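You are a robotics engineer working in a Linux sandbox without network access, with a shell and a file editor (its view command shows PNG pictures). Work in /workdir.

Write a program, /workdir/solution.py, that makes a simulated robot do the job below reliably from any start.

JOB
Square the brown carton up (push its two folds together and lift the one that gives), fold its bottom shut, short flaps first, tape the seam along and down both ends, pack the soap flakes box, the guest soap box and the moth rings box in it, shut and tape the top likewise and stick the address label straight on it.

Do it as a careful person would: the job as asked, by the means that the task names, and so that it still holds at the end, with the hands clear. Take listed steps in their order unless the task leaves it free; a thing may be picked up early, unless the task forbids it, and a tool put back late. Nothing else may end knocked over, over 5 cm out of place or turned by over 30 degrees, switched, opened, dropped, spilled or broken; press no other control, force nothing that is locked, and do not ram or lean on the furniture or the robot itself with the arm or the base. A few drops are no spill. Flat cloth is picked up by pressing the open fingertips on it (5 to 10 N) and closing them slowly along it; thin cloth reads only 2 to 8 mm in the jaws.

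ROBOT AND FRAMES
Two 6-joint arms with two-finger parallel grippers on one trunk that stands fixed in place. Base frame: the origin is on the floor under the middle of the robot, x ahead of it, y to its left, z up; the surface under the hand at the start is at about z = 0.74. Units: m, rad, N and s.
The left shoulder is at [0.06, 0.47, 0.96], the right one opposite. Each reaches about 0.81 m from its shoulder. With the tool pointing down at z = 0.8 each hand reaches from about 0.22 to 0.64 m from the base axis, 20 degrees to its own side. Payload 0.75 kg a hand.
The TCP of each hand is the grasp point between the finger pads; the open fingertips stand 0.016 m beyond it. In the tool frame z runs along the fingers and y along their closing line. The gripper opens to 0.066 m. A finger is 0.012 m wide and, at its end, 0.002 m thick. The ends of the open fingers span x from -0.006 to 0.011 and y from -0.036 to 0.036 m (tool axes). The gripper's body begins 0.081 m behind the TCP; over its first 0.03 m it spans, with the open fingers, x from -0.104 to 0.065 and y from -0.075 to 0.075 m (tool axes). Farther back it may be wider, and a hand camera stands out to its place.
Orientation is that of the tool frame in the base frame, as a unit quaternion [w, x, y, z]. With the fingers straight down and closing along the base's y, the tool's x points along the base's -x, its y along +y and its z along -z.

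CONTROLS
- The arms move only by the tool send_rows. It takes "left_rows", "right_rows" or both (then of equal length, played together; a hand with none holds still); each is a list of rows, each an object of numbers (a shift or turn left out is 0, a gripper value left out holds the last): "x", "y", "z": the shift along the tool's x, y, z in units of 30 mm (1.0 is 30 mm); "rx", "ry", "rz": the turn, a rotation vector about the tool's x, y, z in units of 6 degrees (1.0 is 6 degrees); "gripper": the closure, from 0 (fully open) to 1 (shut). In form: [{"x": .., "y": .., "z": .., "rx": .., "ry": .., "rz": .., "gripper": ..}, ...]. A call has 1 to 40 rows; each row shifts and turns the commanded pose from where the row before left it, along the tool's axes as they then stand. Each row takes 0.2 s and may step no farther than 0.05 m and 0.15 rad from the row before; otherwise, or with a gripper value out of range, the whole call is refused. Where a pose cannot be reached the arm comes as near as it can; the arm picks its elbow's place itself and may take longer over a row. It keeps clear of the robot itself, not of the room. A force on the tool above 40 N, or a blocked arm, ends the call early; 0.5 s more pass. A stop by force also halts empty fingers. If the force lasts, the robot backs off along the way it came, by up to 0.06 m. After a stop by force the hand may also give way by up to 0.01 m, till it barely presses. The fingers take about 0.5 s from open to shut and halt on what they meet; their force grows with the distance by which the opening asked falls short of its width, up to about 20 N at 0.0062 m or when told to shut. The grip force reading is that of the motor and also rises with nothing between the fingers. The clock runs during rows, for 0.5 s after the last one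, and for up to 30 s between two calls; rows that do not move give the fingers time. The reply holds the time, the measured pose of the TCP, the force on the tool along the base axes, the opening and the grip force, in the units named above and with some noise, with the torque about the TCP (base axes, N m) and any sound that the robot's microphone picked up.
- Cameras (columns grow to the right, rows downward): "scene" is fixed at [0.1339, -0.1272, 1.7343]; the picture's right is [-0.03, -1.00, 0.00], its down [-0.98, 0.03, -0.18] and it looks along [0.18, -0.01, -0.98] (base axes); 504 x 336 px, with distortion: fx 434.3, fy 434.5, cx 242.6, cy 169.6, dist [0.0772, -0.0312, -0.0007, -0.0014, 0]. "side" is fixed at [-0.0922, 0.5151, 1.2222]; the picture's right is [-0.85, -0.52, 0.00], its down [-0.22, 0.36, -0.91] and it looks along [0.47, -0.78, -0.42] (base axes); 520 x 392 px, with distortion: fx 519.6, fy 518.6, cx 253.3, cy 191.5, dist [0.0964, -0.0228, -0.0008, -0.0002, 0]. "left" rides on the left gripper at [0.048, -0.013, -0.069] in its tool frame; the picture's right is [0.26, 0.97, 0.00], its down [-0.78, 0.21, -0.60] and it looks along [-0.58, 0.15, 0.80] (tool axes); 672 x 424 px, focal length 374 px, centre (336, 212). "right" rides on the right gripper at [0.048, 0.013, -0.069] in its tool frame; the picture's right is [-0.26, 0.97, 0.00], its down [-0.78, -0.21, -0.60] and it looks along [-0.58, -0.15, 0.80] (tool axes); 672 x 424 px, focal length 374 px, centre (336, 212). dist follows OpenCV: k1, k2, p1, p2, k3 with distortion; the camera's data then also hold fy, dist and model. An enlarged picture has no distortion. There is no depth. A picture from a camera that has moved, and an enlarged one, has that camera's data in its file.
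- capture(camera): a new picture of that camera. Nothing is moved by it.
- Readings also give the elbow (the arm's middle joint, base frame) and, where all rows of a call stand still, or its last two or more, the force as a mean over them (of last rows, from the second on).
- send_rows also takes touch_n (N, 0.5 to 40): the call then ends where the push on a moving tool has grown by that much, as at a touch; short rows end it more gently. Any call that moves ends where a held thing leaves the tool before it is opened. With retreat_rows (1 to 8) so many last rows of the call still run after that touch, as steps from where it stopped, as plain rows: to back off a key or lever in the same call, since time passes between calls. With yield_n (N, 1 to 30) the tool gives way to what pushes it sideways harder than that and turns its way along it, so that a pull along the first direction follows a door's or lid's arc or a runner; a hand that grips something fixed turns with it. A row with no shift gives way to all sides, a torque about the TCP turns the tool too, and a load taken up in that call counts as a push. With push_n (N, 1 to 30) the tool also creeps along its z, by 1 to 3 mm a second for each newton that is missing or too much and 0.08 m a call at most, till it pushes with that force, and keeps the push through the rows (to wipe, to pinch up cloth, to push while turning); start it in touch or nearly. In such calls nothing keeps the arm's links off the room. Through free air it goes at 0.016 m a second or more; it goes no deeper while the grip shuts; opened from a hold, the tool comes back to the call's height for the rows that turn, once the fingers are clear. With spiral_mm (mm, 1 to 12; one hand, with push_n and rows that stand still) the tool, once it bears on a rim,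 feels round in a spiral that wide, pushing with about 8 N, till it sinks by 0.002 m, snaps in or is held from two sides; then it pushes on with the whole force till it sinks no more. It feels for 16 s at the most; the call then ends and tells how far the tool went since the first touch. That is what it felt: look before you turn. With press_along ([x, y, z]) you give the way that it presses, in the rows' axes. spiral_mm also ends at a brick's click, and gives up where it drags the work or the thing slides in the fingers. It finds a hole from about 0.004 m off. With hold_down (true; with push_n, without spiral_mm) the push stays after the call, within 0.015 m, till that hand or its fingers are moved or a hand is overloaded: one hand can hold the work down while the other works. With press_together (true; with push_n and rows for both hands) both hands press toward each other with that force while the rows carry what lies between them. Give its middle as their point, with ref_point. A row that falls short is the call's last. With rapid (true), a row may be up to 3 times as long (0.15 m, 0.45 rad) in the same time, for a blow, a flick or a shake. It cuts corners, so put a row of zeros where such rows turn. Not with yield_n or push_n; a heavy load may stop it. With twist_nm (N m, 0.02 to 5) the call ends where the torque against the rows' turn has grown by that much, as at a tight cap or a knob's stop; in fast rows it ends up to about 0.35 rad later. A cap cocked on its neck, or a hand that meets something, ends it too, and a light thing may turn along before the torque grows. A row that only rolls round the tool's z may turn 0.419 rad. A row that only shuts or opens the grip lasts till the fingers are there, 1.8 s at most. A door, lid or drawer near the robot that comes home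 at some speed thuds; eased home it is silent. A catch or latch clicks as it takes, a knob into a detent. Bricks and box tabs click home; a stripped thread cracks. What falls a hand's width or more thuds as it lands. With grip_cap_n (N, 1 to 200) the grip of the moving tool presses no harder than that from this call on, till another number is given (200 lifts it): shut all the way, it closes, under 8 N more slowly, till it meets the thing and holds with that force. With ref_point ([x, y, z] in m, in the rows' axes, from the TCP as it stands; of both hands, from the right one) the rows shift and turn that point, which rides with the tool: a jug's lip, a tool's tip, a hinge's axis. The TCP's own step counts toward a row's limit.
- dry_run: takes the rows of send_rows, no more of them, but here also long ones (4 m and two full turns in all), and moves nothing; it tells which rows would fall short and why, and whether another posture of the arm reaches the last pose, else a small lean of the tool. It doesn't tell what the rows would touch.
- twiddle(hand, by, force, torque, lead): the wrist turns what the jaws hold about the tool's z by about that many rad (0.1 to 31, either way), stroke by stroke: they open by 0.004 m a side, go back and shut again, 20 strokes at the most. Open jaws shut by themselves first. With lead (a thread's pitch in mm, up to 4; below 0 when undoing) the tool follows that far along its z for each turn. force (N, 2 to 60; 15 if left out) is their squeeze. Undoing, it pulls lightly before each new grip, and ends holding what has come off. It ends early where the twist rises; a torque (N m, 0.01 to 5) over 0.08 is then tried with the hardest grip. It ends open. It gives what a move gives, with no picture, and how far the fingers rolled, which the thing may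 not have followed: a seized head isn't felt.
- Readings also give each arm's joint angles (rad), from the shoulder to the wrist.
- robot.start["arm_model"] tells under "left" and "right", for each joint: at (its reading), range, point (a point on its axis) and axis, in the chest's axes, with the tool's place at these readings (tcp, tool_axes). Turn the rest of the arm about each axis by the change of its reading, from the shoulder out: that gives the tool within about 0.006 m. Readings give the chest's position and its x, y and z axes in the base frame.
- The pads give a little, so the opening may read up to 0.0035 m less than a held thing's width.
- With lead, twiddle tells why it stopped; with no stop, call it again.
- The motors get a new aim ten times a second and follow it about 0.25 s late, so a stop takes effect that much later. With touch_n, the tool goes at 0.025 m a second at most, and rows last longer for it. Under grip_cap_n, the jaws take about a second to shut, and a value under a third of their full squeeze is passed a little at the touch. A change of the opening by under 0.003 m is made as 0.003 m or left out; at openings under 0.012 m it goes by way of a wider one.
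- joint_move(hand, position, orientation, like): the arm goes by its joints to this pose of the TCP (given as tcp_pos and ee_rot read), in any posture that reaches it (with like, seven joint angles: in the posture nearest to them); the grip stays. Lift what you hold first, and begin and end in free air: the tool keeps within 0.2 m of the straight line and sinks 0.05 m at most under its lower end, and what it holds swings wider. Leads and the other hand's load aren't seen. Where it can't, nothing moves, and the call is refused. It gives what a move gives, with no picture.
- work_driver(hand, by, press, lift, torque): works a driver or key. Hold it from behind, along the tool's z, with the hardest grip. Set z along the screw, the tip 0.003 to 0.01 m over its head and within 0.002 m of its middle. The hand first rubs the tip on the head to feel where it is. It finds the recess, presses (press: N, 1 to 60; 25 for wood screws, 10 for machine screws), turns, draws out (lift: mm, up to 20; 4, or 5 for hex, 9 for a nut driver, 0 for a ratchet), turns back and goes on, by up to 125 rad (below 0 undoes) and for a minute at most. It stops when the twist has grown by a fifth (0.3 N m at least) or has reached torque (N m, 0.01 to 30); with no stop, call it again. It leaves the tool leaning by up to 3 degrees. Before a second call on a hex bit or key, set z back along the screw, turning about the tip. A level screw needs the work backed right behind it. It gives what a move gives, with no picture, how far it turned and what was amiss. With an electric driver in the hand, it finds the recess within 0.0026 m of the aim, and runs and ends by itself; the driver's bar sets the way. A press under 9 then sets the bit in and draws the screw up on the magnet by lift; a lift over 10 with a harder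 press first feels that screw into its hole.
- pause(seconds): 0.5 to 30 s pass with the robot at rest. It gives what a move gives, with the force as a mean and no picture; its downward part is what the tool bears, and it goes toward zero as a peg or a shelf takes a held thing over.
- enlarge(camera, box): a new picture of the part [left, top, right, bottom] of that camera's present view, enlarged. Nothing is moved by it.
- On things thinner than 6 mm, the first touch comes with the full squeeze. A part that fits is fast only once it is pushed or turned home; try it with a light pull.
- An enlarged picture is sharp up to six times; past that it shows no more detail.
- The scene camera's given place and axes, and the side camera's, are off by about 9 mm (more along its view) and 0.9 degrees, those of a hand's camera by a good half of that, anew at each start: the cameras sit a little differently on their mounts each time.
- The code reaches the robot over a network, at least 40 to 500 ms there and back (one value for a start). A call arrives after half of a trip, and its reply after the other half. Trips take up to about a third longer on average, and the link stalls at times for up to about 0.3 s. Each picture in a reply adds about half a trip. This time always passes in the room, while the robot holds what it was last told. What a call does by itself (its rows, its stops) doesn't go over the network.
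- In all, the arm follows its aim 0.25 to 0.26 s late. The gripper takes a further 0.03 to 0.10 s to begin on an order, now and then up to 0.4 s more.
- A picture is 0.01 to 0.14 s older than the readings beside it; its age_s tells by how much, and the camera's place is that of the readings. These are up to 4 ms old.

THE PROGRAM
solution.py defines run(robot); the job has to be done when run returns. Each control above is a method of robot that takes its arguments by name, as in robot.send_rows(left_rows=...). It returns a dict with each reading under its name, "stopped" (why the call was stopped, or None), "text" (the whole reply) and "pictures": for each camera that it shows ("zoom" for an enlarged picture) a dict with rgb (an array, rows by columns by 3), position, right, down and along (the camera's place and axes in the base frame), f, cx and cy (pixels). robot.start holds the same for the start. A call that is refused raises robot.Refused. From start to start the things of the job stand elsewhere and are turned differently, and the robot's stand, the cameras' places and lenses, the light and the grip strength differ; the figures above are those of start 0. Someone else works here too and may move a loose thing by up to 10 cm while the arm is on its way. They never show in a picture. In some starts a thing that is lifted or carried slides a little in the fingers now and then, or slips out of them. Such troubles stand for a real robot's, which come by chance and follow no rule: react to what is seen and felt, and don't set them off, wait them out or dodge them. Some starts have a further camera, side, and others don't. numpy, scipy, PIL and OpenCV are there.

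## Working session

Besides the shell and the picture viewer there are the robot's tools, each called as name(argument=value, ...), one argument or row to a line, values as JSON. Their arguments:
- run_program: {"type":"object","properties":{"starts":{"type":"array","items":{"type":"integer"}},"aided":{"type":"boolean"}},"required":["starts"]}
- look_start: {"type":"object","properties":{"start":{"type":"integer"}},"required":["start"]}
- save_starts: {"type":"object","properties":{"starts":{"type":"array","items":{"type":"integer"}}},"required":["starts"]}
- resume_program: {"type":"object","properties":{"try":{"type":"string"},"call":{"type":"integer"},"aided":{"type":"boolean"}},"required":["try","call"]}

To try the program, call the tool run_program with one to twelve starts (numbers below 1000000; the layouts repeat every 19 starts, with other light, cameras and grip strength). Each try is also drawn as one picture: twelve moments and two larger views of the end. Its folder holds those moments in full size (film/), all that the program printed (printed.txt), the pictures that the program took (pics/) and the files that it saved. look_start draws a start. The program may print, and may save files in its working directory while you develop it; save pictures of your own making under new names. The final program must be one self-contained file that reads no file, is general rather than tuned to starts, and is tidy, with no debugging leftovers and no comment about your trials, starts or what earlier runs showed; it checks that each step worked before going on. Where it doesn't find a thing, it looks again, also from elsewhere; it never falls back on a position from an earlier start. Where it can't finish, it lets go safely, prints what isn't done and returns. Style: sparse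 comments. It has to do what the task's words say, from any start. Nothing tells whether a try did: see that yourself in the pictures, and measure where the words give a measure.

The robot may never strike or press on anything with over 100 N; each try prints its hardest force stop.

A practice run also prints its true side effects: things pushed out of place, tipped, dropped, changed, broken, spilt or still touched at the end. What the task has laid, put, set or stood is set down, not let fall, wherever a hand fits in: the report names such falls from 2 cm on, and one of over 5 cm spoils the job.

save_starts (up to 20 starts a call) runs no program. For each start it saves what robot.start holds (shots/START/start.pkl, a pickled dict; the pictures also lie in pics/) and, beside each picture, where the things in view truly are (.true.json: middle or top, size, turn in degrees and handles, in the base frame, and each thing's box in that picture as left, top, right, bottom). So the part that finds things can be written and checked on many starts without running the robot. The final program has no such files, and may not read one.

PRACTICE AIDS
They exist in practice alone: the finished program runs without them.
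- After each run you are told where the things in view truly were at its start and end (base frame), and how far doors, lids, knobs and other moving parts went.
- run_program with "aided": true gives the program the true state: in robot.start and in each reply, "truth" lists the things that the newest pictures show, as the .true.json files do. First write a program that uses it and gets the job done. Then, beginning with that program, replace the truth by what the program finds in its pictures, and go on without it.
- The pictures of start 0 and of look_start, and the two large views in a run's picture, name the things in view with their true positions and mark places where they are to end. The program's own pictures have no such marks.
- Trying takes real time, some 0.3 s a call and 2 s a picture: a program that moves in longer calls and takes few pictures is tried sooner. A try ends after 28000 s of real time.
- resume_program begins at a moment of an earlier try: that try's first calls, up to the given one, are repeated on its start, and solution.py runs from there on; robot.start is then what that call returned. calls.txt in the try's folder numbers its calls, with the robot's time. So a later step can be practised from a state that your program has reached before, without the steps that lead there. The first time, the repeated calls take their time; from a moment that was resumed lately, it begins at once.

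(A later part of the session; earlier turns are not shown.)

```bash
cd /workdir && cat p/d_cameras.py p/k_job.py p/x_survey.py
```

```text
# ---------------------------------------------------------------- cameras and their calibration

MOUNT = {hand: (vec(0.0478, SIDE[hand] * 0.0126, -0.0695),
                frame(vec(-0.5768, -SIDE[hand] * 0.1528, 0.8025), vec(-0.7757, -SIDE[hand] * 0.2055, -0.5967)))
         for hand in HANDS}


def looking(hand, eye, target, across):
    """The tool pose that aims a hand's camera; across is roughly the picture's downward."""
    shift, axes = MOUNT[hand]
    R = frame(target - eye, across) @ axes.T
    return eye - R @ shift, R


def camera_pose(name, given, fix):
    """Given are a hand's read joints or a fixed camera's stated pose; fix holds the calibrated errors."""
    if name in HANDS:
        p, R = forward(name, given + fix[6:])
        return p + R @ (MOUNT[name][0] + fix[:3]), R @ turned(fix[3:6]) @ MOUNT[name][1]
    return given[0] + fix[:3], turned(fix[3:6]) @ given[1]


class View:
    """An undistorted picture with its camera's pose and the robot's shape at that moment."""

    def __init__(self, name, picture, given, fix, robot_shape=NOTHING):
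        self.name, self.given, self.robot_shape = name, given, robot_shape
        self.rgb, self.f, self.centre = picture['rgb'], picture['f'], vec(picture['cx'], picture['cy']) - 0.5
        self.size = vec(*self.rgb.shape[1::-1])
        self.eye, self.axes = camera_pose(name, given, fix)

    def project(self, points):
        local = (points - self.eye) @ self.axes
        return self.centre + self.f * local[..., :2] / np.maximum(local[..., 2:], 1e-6)

    def rays(self, pixels):
        return unit(np.insert((pixels - self.centre) / self.f, 2, 1, axis=-1) @ self.axes.T)

    def at_height(self, pixels, z):
        rays = self.rays(pixels)
        return self.eye + rays * (z - self.eye[2]) / rays[..., 2:]

    def inside(self, pixels, border=2):
        return ((pixels > border) & (pixels < self.size - 1 - border)).all(-1)


def features(view):
    grey = cv2.cvtColor(view.rgb, cv2.COLOR_RGB2GRAY)
    found, codes = cv2.SIFT_create(1200, contrastThreshold=0.02).detectAndCompute(grey, None)
    if len(found) < 12:
        return np.zeros((0, 2)), np.zeros((0, 128), np.float32)
    return np.array([point.pt for point in found]) - 0.25, np.sqrt(codes / (codes.sum(1, keepdims=True) + 1e-6))


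def matches(one, two, found_one, found_two):
    """Index pairs of features that two views share, on or above the table."""
    base = two.eye - one.eye
    if min(len(found_one[0]), len(found_two[0])) < 12 or norm(base) < 0.02:
        return []
    alike = found_one[1] @ found_two[1].T
    a, b = np.arange(len(alike)), alike.argmax(1)
    mutual, best = alike.argmax(0)[b] == a, alike[a, b]
    alike[a, b] = 0
    keep = mutual & (1 - best < 0.64 * (1 - alike.max(1)))
    a, b = a[keep], b[keep]
    u, v = one.rays(found_one[0][a]), two.rays(found_two[0][b])
    uv = (u * v).sum(1)
    s, t = (u @ base - uv * (v @ base)) / (1 - uv ** 2 + 1e-9), (uv * (u @ base) - v @ base) / (1 - uv ** 2 + 1e-9)
    P, Q = one.eye + s[:, None] * u, two.eye + t[:, None] * v
    keep = (np.minimum(s, t) > 0.12) & (norm(P - Q) < 0.1 * np.minimum(s, t) + 0.02) & (abs(P[:, 2] - 0.85) < 0.22)
    a, b = a[keep], b[keep]
    if len(a) < 12:
        return []
    _, good = cv2.findEssentialMat((found_one[0][a] - one.centre) / one.f, (found_two[0][b] - two.centre) / two.f,
                                   np.eye(3), cv2.RANSAC, 0.999, 1 / 374)
    return [] if good is None or good.sum() < 12 else zip(a[good[:, 0] > 0], b[good[:, 0] > 0])


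def feature_tracks(views):
    """Rows of (view, point, column, row), and a first guess of each point."""
    found, parent = [features(view) for view in views], {}

    def root(key):
        while parent.setdefault(key, key) != key:
            key = parent[key]
        return key

    for i, j in itertools.combinations(range(len(views)), 2):
        for a, b in matches(views[i], views[j], found[i], found[j]):
            parent[root((i, a))] = root((j, b))
    groups, seen, points = {}, [], []
    for key in list(parent):
        groups.setdefault(root(key), []).append(key)
    for group in groups.values():
        if len(group) >= 3 and len({i for i, _ in group}) == len(group):
            rays = np.array([views[i].rays(found[i][0][k]) for i, k in group])
            across = np.eye(3) - rays[:, :, None] * rays[:, None]
            point = np.linalg.solve(across.sum(0) + 1e-9 * np.eye(3),
                                    np.einsum('nij,nj->i', across, [views[i].eye for i, _ in group]))
            if 0.65 < point[2] < 1.1:
                seen += [(i, len(points), *found[i][0][k]) for i, k in group]
                points.append(point)
    return np.array(seen).reshape(-1, 4), np.array(points)


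def calibrate(views):
    """Bundle adjustment of the joint offsets and camera errors. Returns them, the points, and the inliers per camera."""
    seen, points = feature_tracks(views)
    if len(points) < 50:
        raise Trouble('too little texture in view to calibrate the arms')
    view_of, point_of = seen[:, 0].astype(int), seen[:, 1].astype(int)
    spread = {name: [0.004] * 3 + [0.008] * 3 + [0.05] * 6 if name in HANDS else [0.012] * 3 + [0.02] * 3
              for name in sorted({view.name for view in views})}
    edges = np.cumsum([0] + [len(s) for s in spread.values()])
    span = {name: slice(a, b) for name, a, b in zip(spread, edges, edges[1:])}
    prior, fix = np.concatenate(list(spread.values())) ** -2., np.zeros(edges[-1])
    target = np.array([(row[2:] - views[i].centre) / views[i].f for i, row in zip(view_of, seen)])
    scale = np.array([min(view.f, 700) for view in views])[view_of]
    for step in range(40):
        eyes, axes, change = [], [], np.zeros((len(views), 6, len(fix)))
        for i, view in enumerate(views):
            own = fix[span[view.name]]
            eye, R = camera_pose(view.name, view.given, own)
            eyes.append(eye)
            axes.append(R)
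            for k, nudge in enumerate(1e-4 * np.eye(len(own)), span[view.name].start):
                eye2, R2 = camera_pose(view.name, view.given, own + nudge)
                change[i, :, k] = np.r_[eye2 - eye, turn_of(R2 @ R.T)] / 1e-4
        R, ray = np.array(axes)[view_of], points[point_of] - np.array(eyes)[view_of]
        local = np.einsum('ni,nij->nj', ray, R)
        flat = local[:, :2] / local[:, 2:]
        error = norm(flat - target) * scale
        weight = scale * (1 + (error / max(0.9, 30 * 0.8 ** step)) ** 2) ** (-0.5 if step < 22 else -1)
        by_point = (R[:, :, :2] - R[:, :, 2:] * flat[:, None]).transpose(0, 2, 1) * (weight / local[:, 2])[:, None, None]
        by_fix = np.concatenate([-by_point, np.cross(by_point, ray[:, None])], 2) @ change[view_of]
        both = np.concatenate([by_point, by_fix, ((target - flat) * weight[:, None])[..., None]], 2)
        sums = np.zeros((len(points), 3, both.shape[2]))
        np.add.at(sums, point_of, by_point.transpose(0, 2, 1) @ both)
        reduced = np.linalg.solve(sums[..., :3] + 100 * np.eye(3), sums[..., 3:])
        stacked = both[..., 3:].reshape(-1, len(fix) + 1)
        system = (stacked.T @ stacked - np.einsum('nik,nil->kl', sums[..., 3:], reduced))[:-1] / 16
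        update = np.linalg.solve(system[:, :-1] + np.diag(prior), system[:, -1] - prior * fix)
        fix = fix + update
        points = points + reduced[..., -1] - reduced[..., :-1] @ update
    good = error < 1.5
    support = {name: sum(views[i].name == name for i in view_of[good]) for name in span}
    firm = np.bincount(point_of[good], minlength=len(points)) >= 3
    return {name: fix[part] for name, part in span.items()}, points[firm], support


class Eyes:
    """Takes pictures and hands them out as calibrated views."""

    def __init__(self, arms):
        self.arms = arms
        pictures = arms.robot.start['pictures']
        self.fixed = {name: {key: value for key, value in picture.items() if key != 'rgb'} | {'shape': picture['rgb'].shape}
                      for name, picture in pictures.items() if name in ('scene', 'side')}
        self.fix = {name: np.zeros(12 if name in HANDS else 6) for name in (*HANDS, *self.fixed)}

    def stated(self, name):
        data = self.fixed[name]
        return np.array(data['position']), frame(np.array(data['along']), np.array(data['down']))

    def take(self, name, box=None):
        arms = self.arms
        if box is None:
            picture = arms.robot.capture(camera=name)['pictures'][name]
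        else:
            picture = arms.robot.enlarge(camera=name, box=[int(round(side)) for side in box])['pictures']['zoom']
        given = arms.read_joints(name) if name in HANDS else self.stated(name)
        return View(name, picture, given, self.fix[name], joined(arms.shape(hand) for hand in HANDS))

    def quarters(self, name):
        height, width = self.fixed[name]['shape'][:2]
        return [self.take(name, vec(u, v, u + 0.54, v + 0.54) * [width, height, width, height])
                for u in (0, 0.46) for v in (0, 0.46)]

    def around(self, name, points):
        """A fixed camera's picture, enlarged on some points; None if they are out of its sight."""
        data = self.fixed[name]
        eye, axes = camera_pose(name, self.stated(name), self.fix[name])
        local = (np.reshape(points, (-1, 3)) - eye) @ axes
        size = vec(*data['shape'][1::-1])
        pixels = data['f'] * local[:, :2] / local[:, 2:] + [data['cx'], data['cy']]
        low, high = np.maximum(pixels.min(0), 0), np.minimum(pixels.max(0), size)
        if local[:, 2].min() < 0.05 or (high - low).min() < 8:
            return None
        extent = size * np.clip(1.06 * ((high - low) / size).max(), 1 / 6, 0.98)
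        corner = np.clip((low + high - extent) / 2, 0, size - extent)
        return self.take(name, [*corner, *(corner + extent)])


# ---------------------------------------------------------------- the job

class Job:
    def __init__(self, robot):
        self.arms = Arms(robot)
        self.room, self.eyes = Room(self.arms), Eyes(self.arms)

    def rest(self, *hands):
        """Takes hands high up beside their shoulders, out of the cameras' way."""
        for hand in hands:
            places = [vec(waist, -0.2, 1.35, 0, 1.9, waist) for waist in (-0.25, 0, 0.25)]
            self.room.travel(hand, max(places, key=lambda q: min(self.room.slack(hand, q[None]), 0.01)))

    def scan(self, hand, count):
        """Pictures of the table from well-spread postures."""
        random, goals, views = self.room.random, [], []
        while len(goals) < count:
            eye = random.uniform((0.15, -0.05, 1.0), (0.42, 0.4, 1.2)) * [1, -SIDE[hand], 1]
            target = vec(random.uniform(0.38, 0.6), 0.4 * eye[1] + random.uniform(-0.25, 0.1), 0.78)
            for q in postures(hand, [looking(hand, eye, target, rot(Z, random.uniform(0, 360)) @ X)])[:1]:
                if abs(q[0, 3]) < 2 and q[0, 4] > 0.3 and q[0, 1] > -0.35 and self.room.slack(hand, q) > 0.02:
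                    goals.append(q[0])
        while goals:
            self.room.travel(hand, goals.pop(np.argmin(norm((goals - self.arms.aim[hand]) * LEVER))))
            self.arms.pause()
            views.append(self.eyes.take(hand))
        self.rest(hand)
        return views

    def calibrate(self):
        room, eyes = self.room, self.eyes
        room.put('unseen', joined([block((0.17, -1, 0.7), (1, 1, 0.84)), block((0.5, -0.6, 0.7), (1, 0.3, 1.02))]), 0.03)
        if 'side' in eyes.fixed:
            place = eyes.stated('side')[0]
            room.put('side camera', joined([solid(place, (0.05, 0.05, 0.04)), solid(place - 0.3 * Z, (0.025, 0.025, 0.3))]))
        self.rest(*HANDS)
        views = [view for name in eyes.fixed for view in eyes.quarters(name)]
        for count in (11, 6, 6):
            views += self.scan('right', count) + self.scan('left', count)
            fix, points, support = calibrate(views)
            if min(support['left'], support['right'], 8 * support['scene']) >= 500:
                break
        print(len(points), support, {k: v.round(4) for k, v in fix.items()})
        eyes.fix = fix
        for hand in HANDS:
            self.arms.aim[hand] = self.arms.aim[hand] + fix[hand][6:]
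            self.arms.offset[hand] = fix[hand][6:]
        for view in views:
            view.eye, view.axes = camera_pose(view.name, view.given, fix[view.name])
        self.cloud = points
        return views


def run(robot):
    import pickle,time
    class Rec:
        def __init__(s,r): s.r=r; s.n=0; s.Refused=r.Refused; s.start=r.start; s.truth={}; s.text=[]
        def __getattr__(s,k):
            def f(**kw):
                try: r=getattr(s.r,k)(**kw)
                except s.Refused as e: print('REFUSED',k,e); raise
                s.n+=1
                for t in r.get('truth') or []: s.truth[t['name']]=t
                if r.get('stopped') or 'out of reach' in r['text']: print('STOP',s.n,k,r['stopped'],[l for l in r['text'].split('\n') if 'reach' in l])
                return r
            return f
    r=Rec(robot); job=Job(r); shots=[]; take=job.eyes.take
    def rec(name,box=None):
        v=take(name,box); shots.append((r.n,name,v.given,v.robot_shape)); return v
    job.eyes.take=rec; t=time.time()
    job.calibrate()
    job.eyes.quarters('scene'); job.arms.pause()
    pickle.dump((shots,job.eyes.fix,job.cloud,r.truth),open('survey.pkl','wb')); print('time',time.time()-t,job.arms.last['clock'])
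```

```bash
cd /workdir && cat tools/load.py tools/dry.py; cat /tmp/t.py; ls runs/072_start0 runs/072_start0/pics | head -90 | tr '\n' ' '; ls shots/0 shots/0/pics; cat shots/0/pics/*scene.true.json | head -c 3500
```

```text
import pickle,glob,json,sys,time
from PIL import Image
exec(''.join(open(f).read() for f in sorted(glob.glob('/workdir/p/[a-k]_*.py'))))
np.set_printoptions(precision=3,suppress=True,linewidth=200)
def load_view(d,shot,fix):
    n,name,given,shape=shot[:4]; f=glob.glob(f'{d}/pics/{n:03d}_*.png')[0]
    p=json.load(open(f[:-3]+'json')); p['rgb']=np.array(Image.open(f).convert('RGB'))
    return View(name,p,given,fix[name],shape)
def survey(s):
    d=sorted(glob.glob(f'/workdir/runs/*_start{s}/survey.pkl'))[-1][:-11]; shots,fix,cloud,truth=pickle.load(open(d+'/survey.pkl','rb'))
    return [load_view(d,x,fix) for x in shots],fix,cloud,truth
def sheet(ims,cols,out='/workdir/view/a.png',scale=1):
    h=max(i.shape[0] for i in ims); w=max(i.shape[1] for i in ims); M=np.zeros((h*-(-len(ims)//cols),w*cols,3),np.uint8)
    for k,i in enumerate(ims):
        if i.ndim==2: i=np.dstack([i]*3)
        M[k//cols*h:k//cols*h+i.shape[0],k%cols*w:k%cols*w+i.shape[1]]=i
    Image.fromarray(cv2.resize(M,None,fx=scale,fy=scale,interpolation=cv2.INTER_AREA)).save(out)
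# ideal robot for offline runs
import pickle,glob,json,sys,time,traceback,numpy as np
class Fake:
    class Refused(Exception): pass
    def __init__(s,G,start,off=None):
        s.G=G; S=pickle.load(open(f'/workdir/shots/{start}/start.pkl','rb')); s.S=S; s.clock=0; s.calls=0
        s.q={h:np.delete(S[h+'_joint angles'],2) for h in G['HANDS']}; s.c={h:G['forward'](h,s.q[h]) for h in s.q}; s.w={h:.066 for h in s.q}; s.hook=None
        s.start={**s.reply(),'pictures':S['pictures']}
    def reply(s):
        G=s.G; r={'text':'','stopped':None,'clock':s.clock}; s.calls+=1
        for h in s.q:
            p,R=G['forward'](h,s.q[h]); x,y,z,w=G['Rotation'].from_matrix(R).as_quat()
            r.update({h+'_tcp_pos':p,h+'_ee_rot':[w,x,y,z],h+'_joint angles':list(np.insert(s.q[h],2,0)),h+'_wrist_force':[0,0,0],h+'_mean force':[0,0,0],h+'_moment':[0,0,0],h+'_width':s.w[h],h+'_grasp_force':0})
        return r
    def send_rows(s,left_rows=(),right_rows=(),**kw):
        G=s.G; n=max(len(left_rows),len(right_rows)); assert 0<n<=40; s.clock+=0.2*n+0.5
        for i in range(n):
            for h,rows in(('left',left_rows),('right',right_rows)):
                if rows:
                    r=rows[i]; p,R=s.c[h]; d=np.array([r['x'],r['y'],r['z']])*.03; w=np.radians(6*np.array([r['rx'],r['ry'],r['rz']])); assert np.linalg.norm(d)<.05 and np.linalg.norm(w)<.15
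                    s.c[h]=p+R@d,R@G['turned'](w); q=G['nearest_posture'](h,[s.c[h]],s.q[h]); assert q is not None,'reach'; s.q[h]=q[0]-G['sag'](q[0])
                    if 'gripper' in r: s.w[h]=.066*(1-r['gripper'])
            if s.hook: s.hook()
        return s.reply()
    def joint_move(s,hand,position,orientation,like):
        G=s.G; w,x,y,z=orientation; s.c[hand]=np.array(position),G['Rotation'].from_quat([x,y,z,w]).as_matrix(); q=np.delete(like,2); s.q[hand]=q-G['sag'](q); s.clock+=2
        if s.hook: s.hook()
        return s.reply()
    def pause(s,seconds): s.clock+=seconds; return s.reply()
    def capture(s,camera): s.calls+=1; return {'text':'','pictures':s.S['pictures']}
    def enlarge(s,camera,box): s.calls+=1; return {'text':'','pictures':{'zoom':s.S['pictures'][camera]}}
exec(open('/workdir/tools/dry.py').read())
import os; os.chdir('/tmp')
G={'__name__':'x'}; exec(compile(open('/workdir/solution.py').read(),'solution.py','exec'),G)
G['calibrate']=lambda V:({v.name:np.zeros(12 if v.name in G['HANDS'] else 6) for v in V},np.zeros((0,3)),dict(left=999,right=999,scene=999)); G['print']=lambda *a:None
for s in range(19):
    t=time.time(); f=Fake(G,s)
    try: G['run'](f); print(s,round(f.clock),f.calls,round(time.time()-t,1))
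    except Exception as e: print(s,repr(e),[(x.lineno,x.name) for x in traceback.extract_tb(e.__traceback__)][-4:])
runs/072_start0: calls.txt film film.png pics printed.txt solution.py survey.pkl  runs/072_start0/pics: 000_left.json 000_left.png 000_right.json 000_right.png 000_scene.json 000_scene.png 000_side.json 000_side.png 006_zoom.json 006_zoom.png 007_zoom.json 007_zoom.png 009_zoom.json 009_zoom.png 010_zoom.json 010_zoom.png 011_zoom.json 011_zoom.png 012_zoom.json 012_zoom.png 013_zoom.json 013_zoom.png 014_zoom.json 014_zoom.png 018_right.json 018_right.png 022_right.json 022_right.png 025_right.json 025_right.png 029_right.json 029_right.png 033_right.json 033_right.png 038_right.json 038_right.png 042_right.json 042_right.png 046_right.json 046_right.png 050_right.json 050_right.png 053_right.json 053_right.png 058_right.json 058_right.png 063_left.json 063_left.png 067_left.json 067_left.png 071_left.json 071_left.png 074_left.json 074_left.png 078_left.json 078_left.png 082_left.json 082_left.png 086_left.json 086_left.png 089_left.json 089_left.png 093_left.json 093_left.png 097_left.json 097_left.png 101_left.json 101_left.png 103_zoom.json 103_zoom.png 105_zoom.json 105_zoom.png 106_zoom.json 106_zoom.png 107_zoom.json 107_zoom.png shots/0:
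pics
start.pkl

shots/0/pics:
000_left.json
000_left.png
000_left.true.json
000_right.json
000_right.png
000_right.true.json
000_scene.json
000_scene.png
000_scene.true.json
000_side.json
000_side.png
000_side.true.json
{"time_s": 0.0, "things": [{"name": "brown carton", "centre": [0.344, -0.189, 0.742], "size": [0.21, 0.096, 0.004], "yaw": -103.0, "tilt": 0, "foot_top_z": [0.74, 0.743]}, {"name": "soap flakes box", "centre": [0.309, 0.015, 0.77], "size": [0.05, 0.085, 0.06], "yaw": 15.0, "tilt": 0, "foot_top_z": [0.74, 0.8], "box": [155, 157, 201, 192]}, {"name": "brown carton inside", "top": [0.303, -0.18, 0.818], "size": [0.198, 0.138], "yaw": -103.0}, {"name": "guest soap box", "centre": [0.327, 0.127, 0.76], "size": [0.045, 0.075, 0.04], "yaw": -74.0, "tilt": 0, "foot_top_z": [0.74, 0.78], "box": [115, 151, 146, 188]}, {"name": "moth rings box", "centre": [0.227, 0.054, 0.771], "size": [0.048, 0.048, 0.062], "yaw": -115.0, "tilt": 0, "foot_top_z": [0.74, 0.802], "box": [143, 196, 177, 227]}, {"name": "address label", "centre": [0.468, 0.078, 0.815], "size": [0.076, 0.114, 0.0], "yaw": -112.0, "tilt": 0, "foot_top_z": [0.814, 0.816], "box": [133, 73, 175, 125]}, {"name": "label feeder", "centre": [0.492, 0.068, 0.777], "size": [0.12, 0.118, 0.075], "yaw": -112.0, "tilt": 0, "foot_top_z": [0.74, 0.815], "box": [130, 59, 192, 127]}, {"name": "brown carton back wall", "centre": [0.31, -0.335, 0.751], "moves": "turns", "axis": [-0.97, 0.23, 0.0], "pivot": [0.286, -0.437, 0.749], "now": 178.0, "shut_open": [90.0, 0.0], "box": [284, 144, 384, 206]}, {"name": "brown carton back top flap", "centre": [0.394, -0.355, 0.751], "handles": [[0.423, -0.362, 0.751]], "moves": "turns", "axis": [0.23, 0.97, 0.0], "pivot": [0.357, -0.346, 0.751], "now": 0.0, "shut_open": [90.0, 0.0], "box":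 [294, 114, 384, 163]}, {"name": "brown carton back bottom flap", "centre": [0.226, -0.316, 0.751], "handles": [[0.19, -0.342, 0.751]], "moves": "turns", "axis": [-0.23, -0.97, 0.0], "pivot": [0.263, -0.324, 0.751], "now": 0.0, "shut_open": [90.0, 0.0], "box": [279, 185, 375, 231]}, {"name": "brown carton left bottom flap", "centre": [0.271, -0.141, 0.748], "handles": [[0.237, -0.158, 0.749]], "moves": "turns", "axis": [-0.23, -0.97, 0.03], "pivot": [0.308, -0.15, 0.748], "now": 0.0, "shut_open": [90.0, 0.0], "box": [214, 170, 283, 215]}, {"name": "brown carton front top flap", "centre": [0.428, -0.209, 0.742], "handles": [[0.457, -0.216, 0.742]], "moves": "turns", "axis": [-0.23, -0.97, 0.0], "pivot": [0.391, -0.2, 0.742], "now": 0.0, "shut_open": [90.0, 0.0], "box": [238, 103, 300, 145]}, {"name": "brown carton left wall", "centre": [0.351, -0.16, 0.748], "moves": "turns", "axis": [-0.97, 0.23, 0.0], "pivot": [0.334, -0.233, 0.749], "now": 2.0, "shut_open": [90.0, 0.0], "box": [221, 133, 292, 183]}, {"name": "brown carton left top flap", "centre": [0.432, -0.179, 0.748], "handles": [[0.461, -0.185, 0.748]], "moves": "turns", "axis": [0.23, 0.97, -0.03], "pivot": [0.394, -0.17, 0.748], "now": 0.0, "shut_open": [90.0, 0.0], "box": [230, 103, 297, 146]}, {"name": "brown carton front bottom flap", "centre": [0.26, -0.17, 0.742], "handles": [[0.239, -0.13, 0.742]], "moves": "turns", "axis": [0.23, 0.97, 0.0], "pivot": [0.298, -0.178, 0.742], "now": 0.0, "shut_open": [90.0, 0.0], "box": [214, 185, 302, 223]}, {"name": "carton leaflet", "centre": [0.615, -0.26, 0.873], "size": [0.42, 0.193, 0.265], "yaw": -97.0, "tilt": 0, "foot_top_z": [0.74, 1.005], "box": [203, -3, 419, 89]}]}
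```

```bash
cd /workdir && cat src/box.py src/e3.py src/carton.py src/gun.py | cut -c1-420
```

```text
def park(b,name,P):
    t=b.truth[name]; c=A(t['centre']); a=(t['yaw']+90)%180-90
    if abs(t['size'][0]-t['size'][1])<0.002: a=(a+45)%90-45+90
    y=rot(Z,a)[:,0]; y=y if y[1]>0 else -y
    R=frame(-Z,y); p=c.copy(); p[2]=0.74+t['size'][2]-0.012
    b.jmove(left=(p+0.1*Z,R)); b.grip('left',0); b.move(left=(p+0.04*Z,R)); b.move(left=(p,R),step=0.02)
    b.grip('left',1,kw={}) if 0 else b.grip('left',1,grip_cap_n=8); b.rep('left','held')
    b.by('left',0.09*Z); q=A([*P,p[2]]); b.move(left=(q+0.09*Z,DOWN)); b.move(left=(q,DOWN),step=0.02); b.grip('left',0); b.by('left',0.1*Z)
def lean(Q,deg,roll='rail'):
    ex=Q[:,0]; z=-Z*cos(deg)+ex*sin(deg)
    return frame(z,-ex*cos(deg)-Z*sin(deg)) if roll=='rail' else frame_x(z,-Z)
def run(robot):
    b=Bot(robot,CAL)
    b.cap('scene'); O,Q=cframe(b)
    P=lambda x,y,z: O+Q@[x,y,z]
    look_=lambda t,c=('side',): st(b,t,c,P(0.08,-0.03,0.05),0.19)
    if STAGE is None:
        for n,p in (('moth rings box',(0.3,0.52)),('guest soap box',(0.4,0.47)),('soap flakes box',(0.3,0.41))): park(b,n,p)
        b.mark('parked')
    if STAGE in(None,'parked'):
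        R=lean(Q,0); b.jmove(right=tip(P(0.02,0,0.06),R)); b.move(right=tip(P(0.02,0,0.005),R),step=0.015); b.rep('right')
        O=A([0.35,0.0,0.74]); Q=rot(Z,-90)
        b.move(right=tip(P(0.02,0,0.005),lean(Q,0)),step=0.01); b.rep('right'); b.by('right',0.08*Z); look_('slid'); O,Q=cframe(b)
        b.mark('slid')
    if STAGE in(None,'parked','slid'):
        RL=lean(Q,15); RR=lean(Q,-45,'cam'); R2=lean(Q,40)
        F=lambda x,y,z,R=RL: tip(P(x,y,z),R,0.034)
        b.goto('right',tip(P(0.095,0.03,0.07),RR),tip(P(0.095,0.03,0),RR)); b.grip('right',0); b.goto('left',F(0.036,-0.108,0.07),F(0.036,-0.108,0))
        b.move(right=tip(P(0.095,0.03,-0.002),RR),left=F(0.036,-0.108,0.02),step=0.015); b.rep('right')
        b.move(left=F(0.039,-0.108,0.009),step=0.005); b.rep('left'); b.zoom('left',[150,150,450,424]); look_('on')
        b.move(left=F(0.045,-0.108,0.007),step=0.003); b.rep('left')
        G=lambda a,x,R=RL: F(x,-0.05-0.058*cos(a),0.006+0.058*sin(a),R)
        b.move(left=G(0,0.056),step=0.003); b.rep('left'); b.zoom('left',[150,150,450,424]); look_('push')
        b.play({'left':[G(a,0.056) for a in np.linspace(0,38,9)[1:]]}); b.rep('left'); look_('a45')
        b.move(left=G(38,0.03),step=0.015); b.move(left=F(0.035,-0.11,0.019,R2),step=0.02); look_('back')
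        b.move(left=F(0.062,-0.11,0.019,R2),step=0.01); look_('under')
        for a0,a1 in((10,60),(60,95),(95,110)):
            b.play({'left':[G(a,0.062,R2) for a in np.linspace(a0,a1,6)]}); b.rep('left'); look_(f'a{a1}')
        b.move(left=F(0.0,-0.1,0.1,R2)); look_('free')
        b.mark('flap')
def hold(b,h,free=None,g=0.8):
    p,R=b.pose(h); P,Q=b.goal[h]; e=np.r_[P+Q[:,2]*0.016-p-R[:,2]*0.016,Ro.from_matrix(Q@R.T).as_rotvec()]
    if free is not None: e[:3]-=free*(e[:3]@free)
    b.bias[h]=b.bias[h]+g*np.linalg.solve(jac(h,b.q(h)),e)
def slant(out,deg): return frame_x(-Z*cos(deg)-out*sin(deg),out*cos(deg)-Z*sin(deg))
def at(P,R,local): return A(P,float)-R@A(local,float),R
def square(b,O,Q):
    ex=Q[:,0]; P=lambda x,z: O+Q@[x,0,z]; ip=np.interp
    def L(a,gap=0,up=0):
        lean=ip(a,[25,85],[3,52])
        return at(P(-0.105-gap,0.0005+0.009*sin(lean)+up),slant(-ex,lean),[-0.001,0,0.016])
    def R(a,gap=0,up=0):
        c=A([0.213+0.147*cos(a),0.004+0.147*sin(a)]); c=c+gap*unit(c); d=ip(a,[20,70],[0.0025,0.005])
        return at(P(c[0]-0.105,c[1]+up),slant(ex,ip(a,[30,90],[30,-10])),[-0.001-0.42*d,0,0.016-d])
    b.goto('right',R(2,0.012,0.055),R(2),R(40),R(100)); b.goto('left',L(2,0.01,0.06),L(2),L(100))
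    b.move(left=L(2,0.006,0.012),right=R(2,0.01,0.012),step=0.02); b.move(left=L(2,0.006),right=R(2,0.01),step=0.004)
    b.move(left=L(2),right=R(2,-0.012),step=0.005)
    for a,sq in((8,0.012),(20,0.01),(32,0.008)):
        hold(b,'left',Z); hold(b,'right',ex); b.move(left=L(a),right=R(a,-sq),step=0.008)
    for h in SH: b.bias[h]=np.zeros(6)
    return L,R
def turn(b,c0,c1,ex,deg,off,tilt,half,look_):
    """half: half sizes (horizontal, vertical) at the start; off: grip point; tilt(t): lean about the tips' line"""
    ey=np.cross(Z,ex); w0=Z if abs(deg)==90 else ey
    def pose(h,t,gap,up=0):
        M=rot(ex,deg*t); out=SG[h]*ex; w=M@w0; n=np.cross(ex,w); c=c0+(c1-c0)*t
        c[2]=0.74+half[0]*abs(sin(deg*t))+half[1]*abs(cos(deg*t))+up
        R=frame(-out*cos(tilt(t))-n*sin(tilt(t)),w*side[h]); k=-0.001 if R[:,0]@out>0 else 0.008
        return at(c+M@off+out*(0.108+gap),R,[0.0035+(k-0.0035)*min(1,abs(tilt(t))/5),0,0.016])
    T=np.linspace(0,1,1+abs(deg)//6); side={}
    for h in SH:
        best=[]
        for side[h] in(1,-1):
            P=[pose(h,t,0.02) for t in T]; m=posture(h,P,b.qg[h])[0]; best.append((m,side[h]))
        print(h,best); side[h]=max(best)[1]
        b.goto(h,pose(h,0,0.05,0.15),*[pose(h,t,0,0.015) for t in T])
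    b.move(**{h:pose(h,0,0.025) for h in SH},grips={h:0 for h in SH},step=0.025)
    b.move(**{h:pose(h,0,-0.007) for h in SH},step=0.005); b.rep('left'); b.rep('right'); look_('grip')
    b.move(**{h:pose(h,0,-0.007,0.02) for h in SH},step=0.008)
    b.play({h:[pose(h,t,-0.007,0.02) for t in T[1:len(T)//2]] for h in SH}); look_('half')
    b.play({h:[pose(h,t,-0.007,0.02) for t in T[len(T)//2:]] for h in SH}); b.rep('left'); b.rep('right'); look_('turned')
    b.move(**{h:pose(h,1,-0.007,0) for h in SH},step=0.004); look_('down')
    b.move(**{h:pose(h,1,0.025) for h in SH},step=0.008); look_('free')
def stand_frame(b):
    T=b.truth; w={n:A(T['brown carton '+n+' wall']['centre']) for n in('left','right','back')}
    c=(w['left']+w['right'])/2; ex=w['right']-w['left']; ex[2]=0; ex=unit(ex if ex[1]<0 else -ex)
    return c+0.048*Z,np.column_stack([ex,np.cross(Z,ex),Z])
def up(g,d): return g[0]+d*Z,g[1]
def shift(g,d): return g[0]+d,g[1]
def pick(b,h,options):
    return max(options,key=lambda f:min(posture(h,f[1],b.qg[h])[0],0.3)-0.02*np.abs(posture(h,f[1],b.qg[h])[1]-b.qg[h]).sum() if posture(h,f[1],b.qg[h])[1] is not None else -9)[0]
def close(b,O,Q,look_,a0=46,stage=None):
    WALLS[:]=O,Q; ex,ey=Q[:,0],Q[:,1]; ip=np.interp; lin=lambda a,c,n: np.linspace(a,c,n+1)[1:]
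    def F(u,a,r,off,t):
        half,dz=(0.1065,-0.0035) if abs(u@ex)>0.5 else (0.0765,0); d=0.0017+off
        return O+t+u*(half-r*sin(a)+d*cos(a))+Z*(dz+r*cos(a)+d*sin(a))
    def straddle(u,lean,t,s):
        R=frame(-Z*cos(lean)-u*sin(lean),s*u)
        return lambda a,off=0: at(F(u,a,0.066*cos(lean)-0.0055,off,t),R,[0.0035,-s*0.034,0.016])
    Ls=pick(b,'left',[(f,[f(a0,0.03),f(90)]) for f in(straddle(-ex,45,0.01*ey,s) for s in(1,-1))])
    def Ra(a,off=0,dx=0,lean=12): return at(F(ex,a,0.055,off,0.022*ey-dx*ex),frame(-Z*cos(lean)-ex*sin(lean),-ex),[0.0035,-0.033,0.016])
    if stage is None:
        b.goto('left',up(Ls(a0,0.02),0.05),Ls(a0),Ls(90)); b.goto('right',up(Ra(0,0.015,0,25),0.04),Ra(0),Ra(90),Ra(90,0,0.02,0))
        b.move(left=Ls(a0,0.008),right=Ra(0,0.012),grips={'left':0,'right':0},step=0.025)
        b.play({'left':[Ls(a) for a in lin(a0,97,8)]}); look_('straddle'); b.rep('left')
        out=[Ls(70,0.005),up(Ls(50,0.03),0.01)]; O=O-0.004*ex
        b.move(right=Ra(0),step=0.006)
        b.play({'right':[Ra(a) for a in lin(0,92,13)]}); look_('rb'); b.rep('left'); b.rep('right')
        b.move(right=Ra(92,0,0.0185),step=0.005); b.move(right=Ra(98,0,0.022,0),step=0.005,turn=0.05); look_('span'); b.rep('right')
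        b.move(left=shift(b.goal['left'],-0.03*ex+0.02*Z),step=0.01); b.rep('right'); look_('spanned'); b.mark('spanned')
    def pinch(s):
        def f(a,lead=0,back=0):
            R=frame(ex,s*(ey*cos(a+lead)-Z*sin(a+lead))); return tip(F(-ey,a,0.058,-0.0017,-(0.083+back)*ex),R)
        return f
    if stage!='one':
        Ln=pick(b,'left',[(f,[f(0,0,0.06),f(0),f(40),f(72,14)]) for f in map(pinch,(1,-1))])
        b.move(left=shift(b.goal['left'],-0.05*ex+0.06*Z)); b.goto('left',Ln(0,0,0.07),Ln(0),Ln(40),Ln(72,14)); b.move(left=Ln(0),step=0.02,grips={'left':0.2})
        b.grip('left',1); look_('pinched'); b.rep('left')
        for As in(lin(0,12,3),lin(12,24,3),lin(24,48,5),lin(48,72,5)):
            b.play({'left':[Ln(a,min(a,14)) for a in As]}); look_(f'l{As[-1]}'); b.rep('left'); print(b.last['left_moment'])
        b.play({'left':[Ln(a) for a in lin(72,42,4)]}); b.grip('left',0.6); b.move(left=Ln(42,0,0.06),step=0.02); look_('let go')
        b.mark('one')
    Lt=pick(b,'left',[(f,[f(35,0.03),f(90)]) for f in(straddle(-ey,42,-0.01*ex,s) for s in(1,-1))])
    def push(x): R=frame_x(unit(-Z*0.77-ex*0.61-ey*0.18),x); return lambda a,off=0: tip(F(ey,a,0.057,off+0.003,0.0*ex),R)
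    b.by('left',-0.07*ey); b.goto('left',shift(Lt(35,0.04),-0.14*ex+0.03*Z),Lt(35,0.04),Lt(90)); b.move(left=Lt(30,0.03),grips={'left':0}); b.move(left=Lt(33,0.004),step=0.012)
    b.play({'left':[Lt(a) for a in lin(33,62,5)]}); look_('straddle1'); b.rep('left')
    b.play({'left':[Lt(a) for a in lin(62,98,6)]}); look_('straddle2'); b.rep('left'); O=O-0.004*ey
    b.by('right',0.02*Z,step=0.01); b.move(right=Ra(90,0.1,-0.05,30),grips={'right':1}); look_('out')
    Rf=pick(b,'right',[(f,[shift(f(0,0.03),0.1*ex+0.05*Z),f(0),f(90)]) for f in map(push,(Z,-Z))])
    b.goto('right',shift(Rf(0,0.03),0.12*ex+0.06*Z),Rf(0),Rf(90)); b.move(right=shift(Rf(0,0.03),0.02*Z)); b.move(right=Rf(0,0.012),step=0.02)
    for As in(lin(-10,20,5),lin(20,50,5),lin(50,96,7)):
        b.play({'right':[Rf(a) for a in As]}); look_(f'far{As[-1]}'); b.rep('right')
    b.move(left=Lt(50,0.03),right=up(Rf(65),0.06),step=0.012); look_('closed')
def gun(b,tag,pic=True):
    p,R=b.pose('right')
    if pic: b.zat('side',p+R[:,2]*0.17,0.14)
    else: b.note(b.r.pause(seconds=0.5))
    g=b.truth.get('red tape gun')
    if g is None: b.cap('right'); g=b.truth['red tape gun']
    c=R.T@(A(g['centre'])-p)*1000; h=R.T@(A(g['handles'][0])-p)*1000; d=c-h
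    sw=math.degrees(math.atan2(-d[0],d[2])); ip=math.degrees(math.atan2(d[1],math.hypot(d[0],d[2])))-10.6
    print(tag,'in tool: h',h.round(0),'swing',round(sw,1),'inplane',round(ip,1))
    if np.linalg.norm(h)>50: return 20
    if pic: b.mem['gun']=(sw,h/1000)
    return sw
def gun_at(b,P,phi,pull=-Y):
    sw,h=b.mem['gun']; S=rot(Y,-sw)
    R=frame(-Z*cos(phi)-pull*sin(phi),-pull*cos(phi)+Z*sin(phi))@S.T
    return A(P)-R@(h+S@[0,-0.035,0.2345]),R
def take_gun(b,G,yaw):
    Q=rot(Z,yaw)
    R=frame_x(-Z,Q[:,0]*-1); p=G+Q@[-0.088,-0.0175,0.008]
    b.jmove(right=(p+0.15*Z,R)); b.move(right=(p+0.06*Z,R))
    b.move(right=(p,R),step=0.02)
    b.grip('right',1)
    def arc(a): return p+Q[:,0]*0.235*(1-cos(a))+Z*(0.235*sin(a)-0.029*(1-cos(a))),R
    b.play({'right':[arc(a) for a in np.linspace(0,80,14)[1:]]})
    p=A([0.47,-0.48,1.02]); a=gun(b,'align')+4
    b.move(right=(p,rot(Y,-a)@DOWN),turn=0.06)
    b.move(right=(A([0.38,-0.45,1.08]),DOWN),turn=0.1); gun(b,'vertical')
def gun_pose(b,P,phi,pull,give=0):
    sw,h=b.mem['gun']; S=rot(Y,-sw); M=rot(X,-give); t=phi-give
    R=frame(-Z*cos(t)-pull*sin(t),-pull*cos(t)+Z*sin(t))@S.T
    return A(P)-R@(h+S@M@[0,-0.035,0.2345])+0.006*Z,R
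def gun_points(b):
    sw,h=b.mem['gun']; t=np.radians(np.arange(0,360,20))
    P=[(x,0.027+0.055*math.cos(a),0.1254+0.055*math.sin(a)) for a in t for x in(-0.025,0,0.028)]
    P+=[(x,-0.035+0.0125*math.cos(a),0.2345+0.0125*math.sin(a)) for a in t[::3] for x in(-0.025,0,0.028)]
    P+=[(0.028,y,z) for z in np.arange(0.05,0.23,0.015) for y in(-0.012-(z-0.05)*0.16,)]+[(x,y,z) for x in(-0.019,0.019) for y in(-0.01,0.01) for z in np.arange(0,0.06,0.015)]
    return h+A(P)@(rot(Y,-sw)@rot(X,-b.mem.get('give',0))).T
```

```bash
cd /workdir && sed -n '/^def run/,$p' runs/042_start6/solution.py | cut -c1-420; echo ------; cat src/e8.py | cut -c1-420; echo ------; sed -n '/^def run/,$p' runs/064_start6/solution.py | cut -c1-420; echo -----; cat src/e9.py | cut -c1-420
```

```text
def run(robot):
    b=Bot(robot,CAL)
    b.cap('scene'); O,Q=cframe(b); ex,ey=Q[:,0],Q[:,1]
    look_=lambda t,c=('side',): st(b,t,c,O+Q@[0.0,-0.03,0.07],0.2)
    if STAGE=='slid':
        L,R=square(b,O,Q)
        As=np.linspace(32,90,15)[1:]
        b.play({'left':[L(a) for a in As],'right':[R(a,-0.005,-np.interp(a,[50,90],[0,0.008])) for a in As]}); b.rep('left'); b.rep('right'); look_('90')
        b.move(left=L(90,0.03,0.02),step=0.008); b.rep('right'); look_('alone'); b.mark('held')
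    pass
    def F(a,off=0,r=0.06):
        psi=np.interp(a,[0,100],[0,30]); z=Q@[cos(psi),sin(psi),-0.2]
        return tip(O+Q@[-0.1035+r*sin(a)-(0.003+off)*cos(a),-0.05-r*cos(a)-(0.003+off)*sin(a),0.1],frame_x(z,-Z))
    b.move(left=L(60,0.08,0.1),grips={'left':1}); b.goto('left',F(0,0.08),F(0),F(50),F(100)); b.move(left=F(0),step=0.01); look_('at')
    a0=0
    for a1 in(45,85,100):
        b.play({'left':[F(a) for a in np.linspace(a0,a1,2+(a1-a0)//8)[1:]]}); a0=a1; b.rep('left'); look_(f'f{a1}')
    b.mark('folded')
    b.play({'left':[F(a) for a in np.linspace(100,0,12)[1:]]}); look_('back')
    b.by('right',0.03*Z,step=0.005); look_('free')
------
def closed_frame(b):
    T=b.truth; t=T['brown carton']; Q=rot(Z,t['yaw']); O=A(t['centre'])+Q@[0,0.0765,0]; O[2]=t['centre'][2]+0.048
    return O,Q
def run(robot):
    b=Bot(robot,CAL); fake='fake' in str(type(robot)).lower(); lin=lambda a,c,n: np.linspace(a,c,n+1)[1:]
    b.cap('scene'); O,Q=closed_frame(b); ex,ey=Q[:,0],Q[:,1]; P=lambda x,y,z: O+Q@[x,y,z]; WALLS[:]=O,Q; print(O,ex)
    look_=lambda t,c=('side',): st(b,t,c,P(0.03,0,0.0),0.15)
    H=lambda x,z: tip(P(x,0,z),frame(-Z*cos(35)+Q[:,0]*sin(35),Q[:,1]))
    b.by('right',0.08*Z+0.12*ex); b.goto('right',(A([0.3,-0.42,1.0]),DOWN)); b.grip('right',0)
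    take_gun(b,A([0.376,-0.464,0.769]),2)
    b.by('left',0.08*Z-0.04*ex); b.goto('left',H(-0.04,0.1),H(-0.04,0)); b.move(left=H(-0.04,0.05)); b.move(left=H(-0.04,0.002),step=0.008); b.rep('left'); look_('held')
    O=A([0.32,-0.11,O[2]]); Q=rot(Z,-90); WALLS[:]=[]
    b.move(left=H(-0.04,0.002),step=0.01); b.rep('left'); b.move(left=H(-0.04,0.1),step=0.015); look_('dragged',('scene',))
    b.jmove(left=(A([0.3,0.15,1.1]),DOWN))
    b.jmove(right=(A([0.3,-0.29,1.2]),rot(Z,-90)@DOWN))
    b.goto('left',look('left',A([0.3,0.03,1.1]),A([0.3,-0.29,1.08]),-Z)); b.cap('left')
    b.jmove(right=(A([0.3,-0.29,1.2]),rot(Z,90)@DOWN)); b.cap('left')
    b.jmove(right=(A([0.3,-0.3,1.2]),DOWN)); gun(b,'x'); b.mark('moved')
------
def run(robot):
    b=Bot(robot,CAL); lin=lambda a,c,n: np.linspace(a,c,n+1)[1:]; ip=np.interp
    O,Q=A([0.318,-0.112,0.912]),rot(Z,-90); ex,ey=Q[:,0],Q[:,1]; P=lambda x,y,z: O+Q@[x,y,z]; WALLS[:]=O,Q
    def look_(t,c=('scene',),x=0):
        b.rep('right',t); st(b,t,c,P(x,0,0.0),0.14); gun(b,t,0)
    def H(x,z,az,lean=45): M=rot(Z,az); return tip(P(x,0,z),frame(-Z*cos(lean)+M@ex*sin(lean),M@ey))
    def G(x,z,phi,a,press,give=6.2):
        n=-ex*cos(a)+Z*sin(a); return gun_pose(b,P(x,0,z)+n*(0.0125-press),phi,ex,give)
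    b.mem['give']=6
    if STAGE=='moved':
        b.move(right=G(0.12,0.1,45,90,0,0))
        b.goto('left',H(-0.1,0.12,0,42),H(-0.08,0,0,42)); b.move(left=H(-0.08,0.055,0,42)); b.move(left=H(-0.08,-0.012,0,42),step=0.008); b.rep('left')
        b.move(right=G(-0.02,0.015,45,90,0,0),step=0.025); b.move(right=G(-0.02,0.0015,45,90,0.012),step=0.006)
        b.play({'right':[G(x,0.0015,ip(x,[0.03,0.108],[45,60]),90,0.012) for x in lin(-0.02,0.108,14)]}); b.mark('end')
        b.move(right=G(0.122,0.004,65,135,0,4),step=0.008); b.move(right=G(0.118,-0.014,78,180,0,3),step=0.01); look_('out',('side',),0.1)
        b.move(right=G(0.108,-0.01,78,180,0.008,3),step=0.004); look_('land',('side',),0.1)
        b.move(right=G(0.108,-0.04,78,180,0.008,3),step=0.006); look_('down',('side',),0.1)
        b.move(right=G(0.16,-0.02,60,180,0,0),step=0.015); b.move(right=G(0.2,0.05,35,180,0,0),step=0.015); look_('away',('side',),0.05)
        b.move(left=H(-0.1,0.05,0,42),step=0.015); b.mark('tacked')
    O=A([0.319,-0.109,0.912])
    N=lambda z,d=0: shift(H(-0.035,z,80,47),(-0.05-d)*ey)
    def W(z,phi,a,press,give=6.2,x=-0.108):
        n=-ex*cos(a)+Z*sin(a); return gun_pose(b,P(x,0,z)+n*(0.0125-press),phi,rot(Z,-5*cos(a))@ex,give)
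    b.move(left=shift(H(-0.12,0.06,60),-0.15*ey)); b.move(left=N(0.05,0.05)); b.move(left=N(0.02)); b.move(left=N(-0.025),step=0.006); b.rep('left')
    b.move(right=G(0.0,0.04,30,90,0,0)); b.move(right=G(-0.135,0.03,28,0,0,0)); b.move(right=W(-0.04,17,0,0,0,-0.118),step=0.02)
    b.move(right=W(-0.04,16,0,0.018),step=0.006); look_('wall',x=-0.05)
    b.play({'right':[W(z,ip(z,[-0.04,0],[16,21]),0,0.018) for z in lin(-0.04,0,8)]}); look_('up',x=-0.05)
    b.play({'right':[W(0.0015,21,a,ip(a,[0,90],[0.018,0.01])) for a in lin(0,90,8)]}); look_('edge',x=-0.05)
    b.play({'right':[G(x,0.0015,ip(x,[-0.108,0],[21,30]),90,0.012) for x in lin(-0.108,0,12)]}); look_('end')
    b.move(right=G(0.1,0.08,40,90,0,0),step=0.015); look_('away',('side','scene'))
    b.move(left=N(0.06,0.03),step=0.015); b.jmove(left=look('left',P(-0.28,-0.03,0.06),P(-0.108,0,-0.02),-Z)); b.cap('left'); b.mark('taped')
-----
def run(robot):
    b=Bot(robot,CAL); lin=lambda a,c,n: np.linspace(a,c,n+1)[1:]; ip=np.interp
    O,Q=A([0.319,-0.109,0.912]),rot(Z,-90); ex,ey=Q[:,0],Q[:,1]; P=lambda x,y,z: O+Q@[x,y,z]; WALLS[:]=O,Q
    def look_(t,c=('scene',),x=0):
        b.rep('right',t); st(b,t,c,P(x,0,0.0),0.14); gun(b,t,0)
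    def H(x,z,az,lean=45): M=rot(Z,az); return tip(P(x,0,z),frame(-Z*cos(lean)+M@ex*sin(lean),M@ey))
    def G(x,z,phi,a,press,give=6.2):
        n=-ex*cos(a)+Z*sin(a); return gun_pose(b,P(x,0,z)+n*(0.0125-press),phi,ex,give)
    b.mem['give']=6
    b.move(right=G(0.122,0.004,65,135,0,4),step=0.008); b.move(right=G(0.116,-0.01,84,180,0,-1),step=0.01); look_('out',('side',),0.1)
    for p in np.arange(0,0.026,0.003):
        r=b.play({'right':[G(0.108,-0.01,84,180,p,-1)]}); b.rep('right',str(p))
        if 'rip' in r['text']: break
    p+=0.003; look_('land',('side',),0.1)
    for z,g in((-0.02,2),(-0.03,4),(-0.04,5),(-0.05,5)):
        b.move(right=G(0.108,z,84+g,180,p,g),step=0.006); b.rep('right',str(z)); gun(b,'',0)
    look_('down',('side',),0.1)
    b.move(right=G(0.16,-0.02,60,180,0,0),step=0.015); b.move(right=G(0.2,0.05,35,180,0,0),step=0.015); look_('away',('side',),0.05)
    b.move(left=H(-0.1,0.05,0,42),step=0.015); b.mark('tacked')
```

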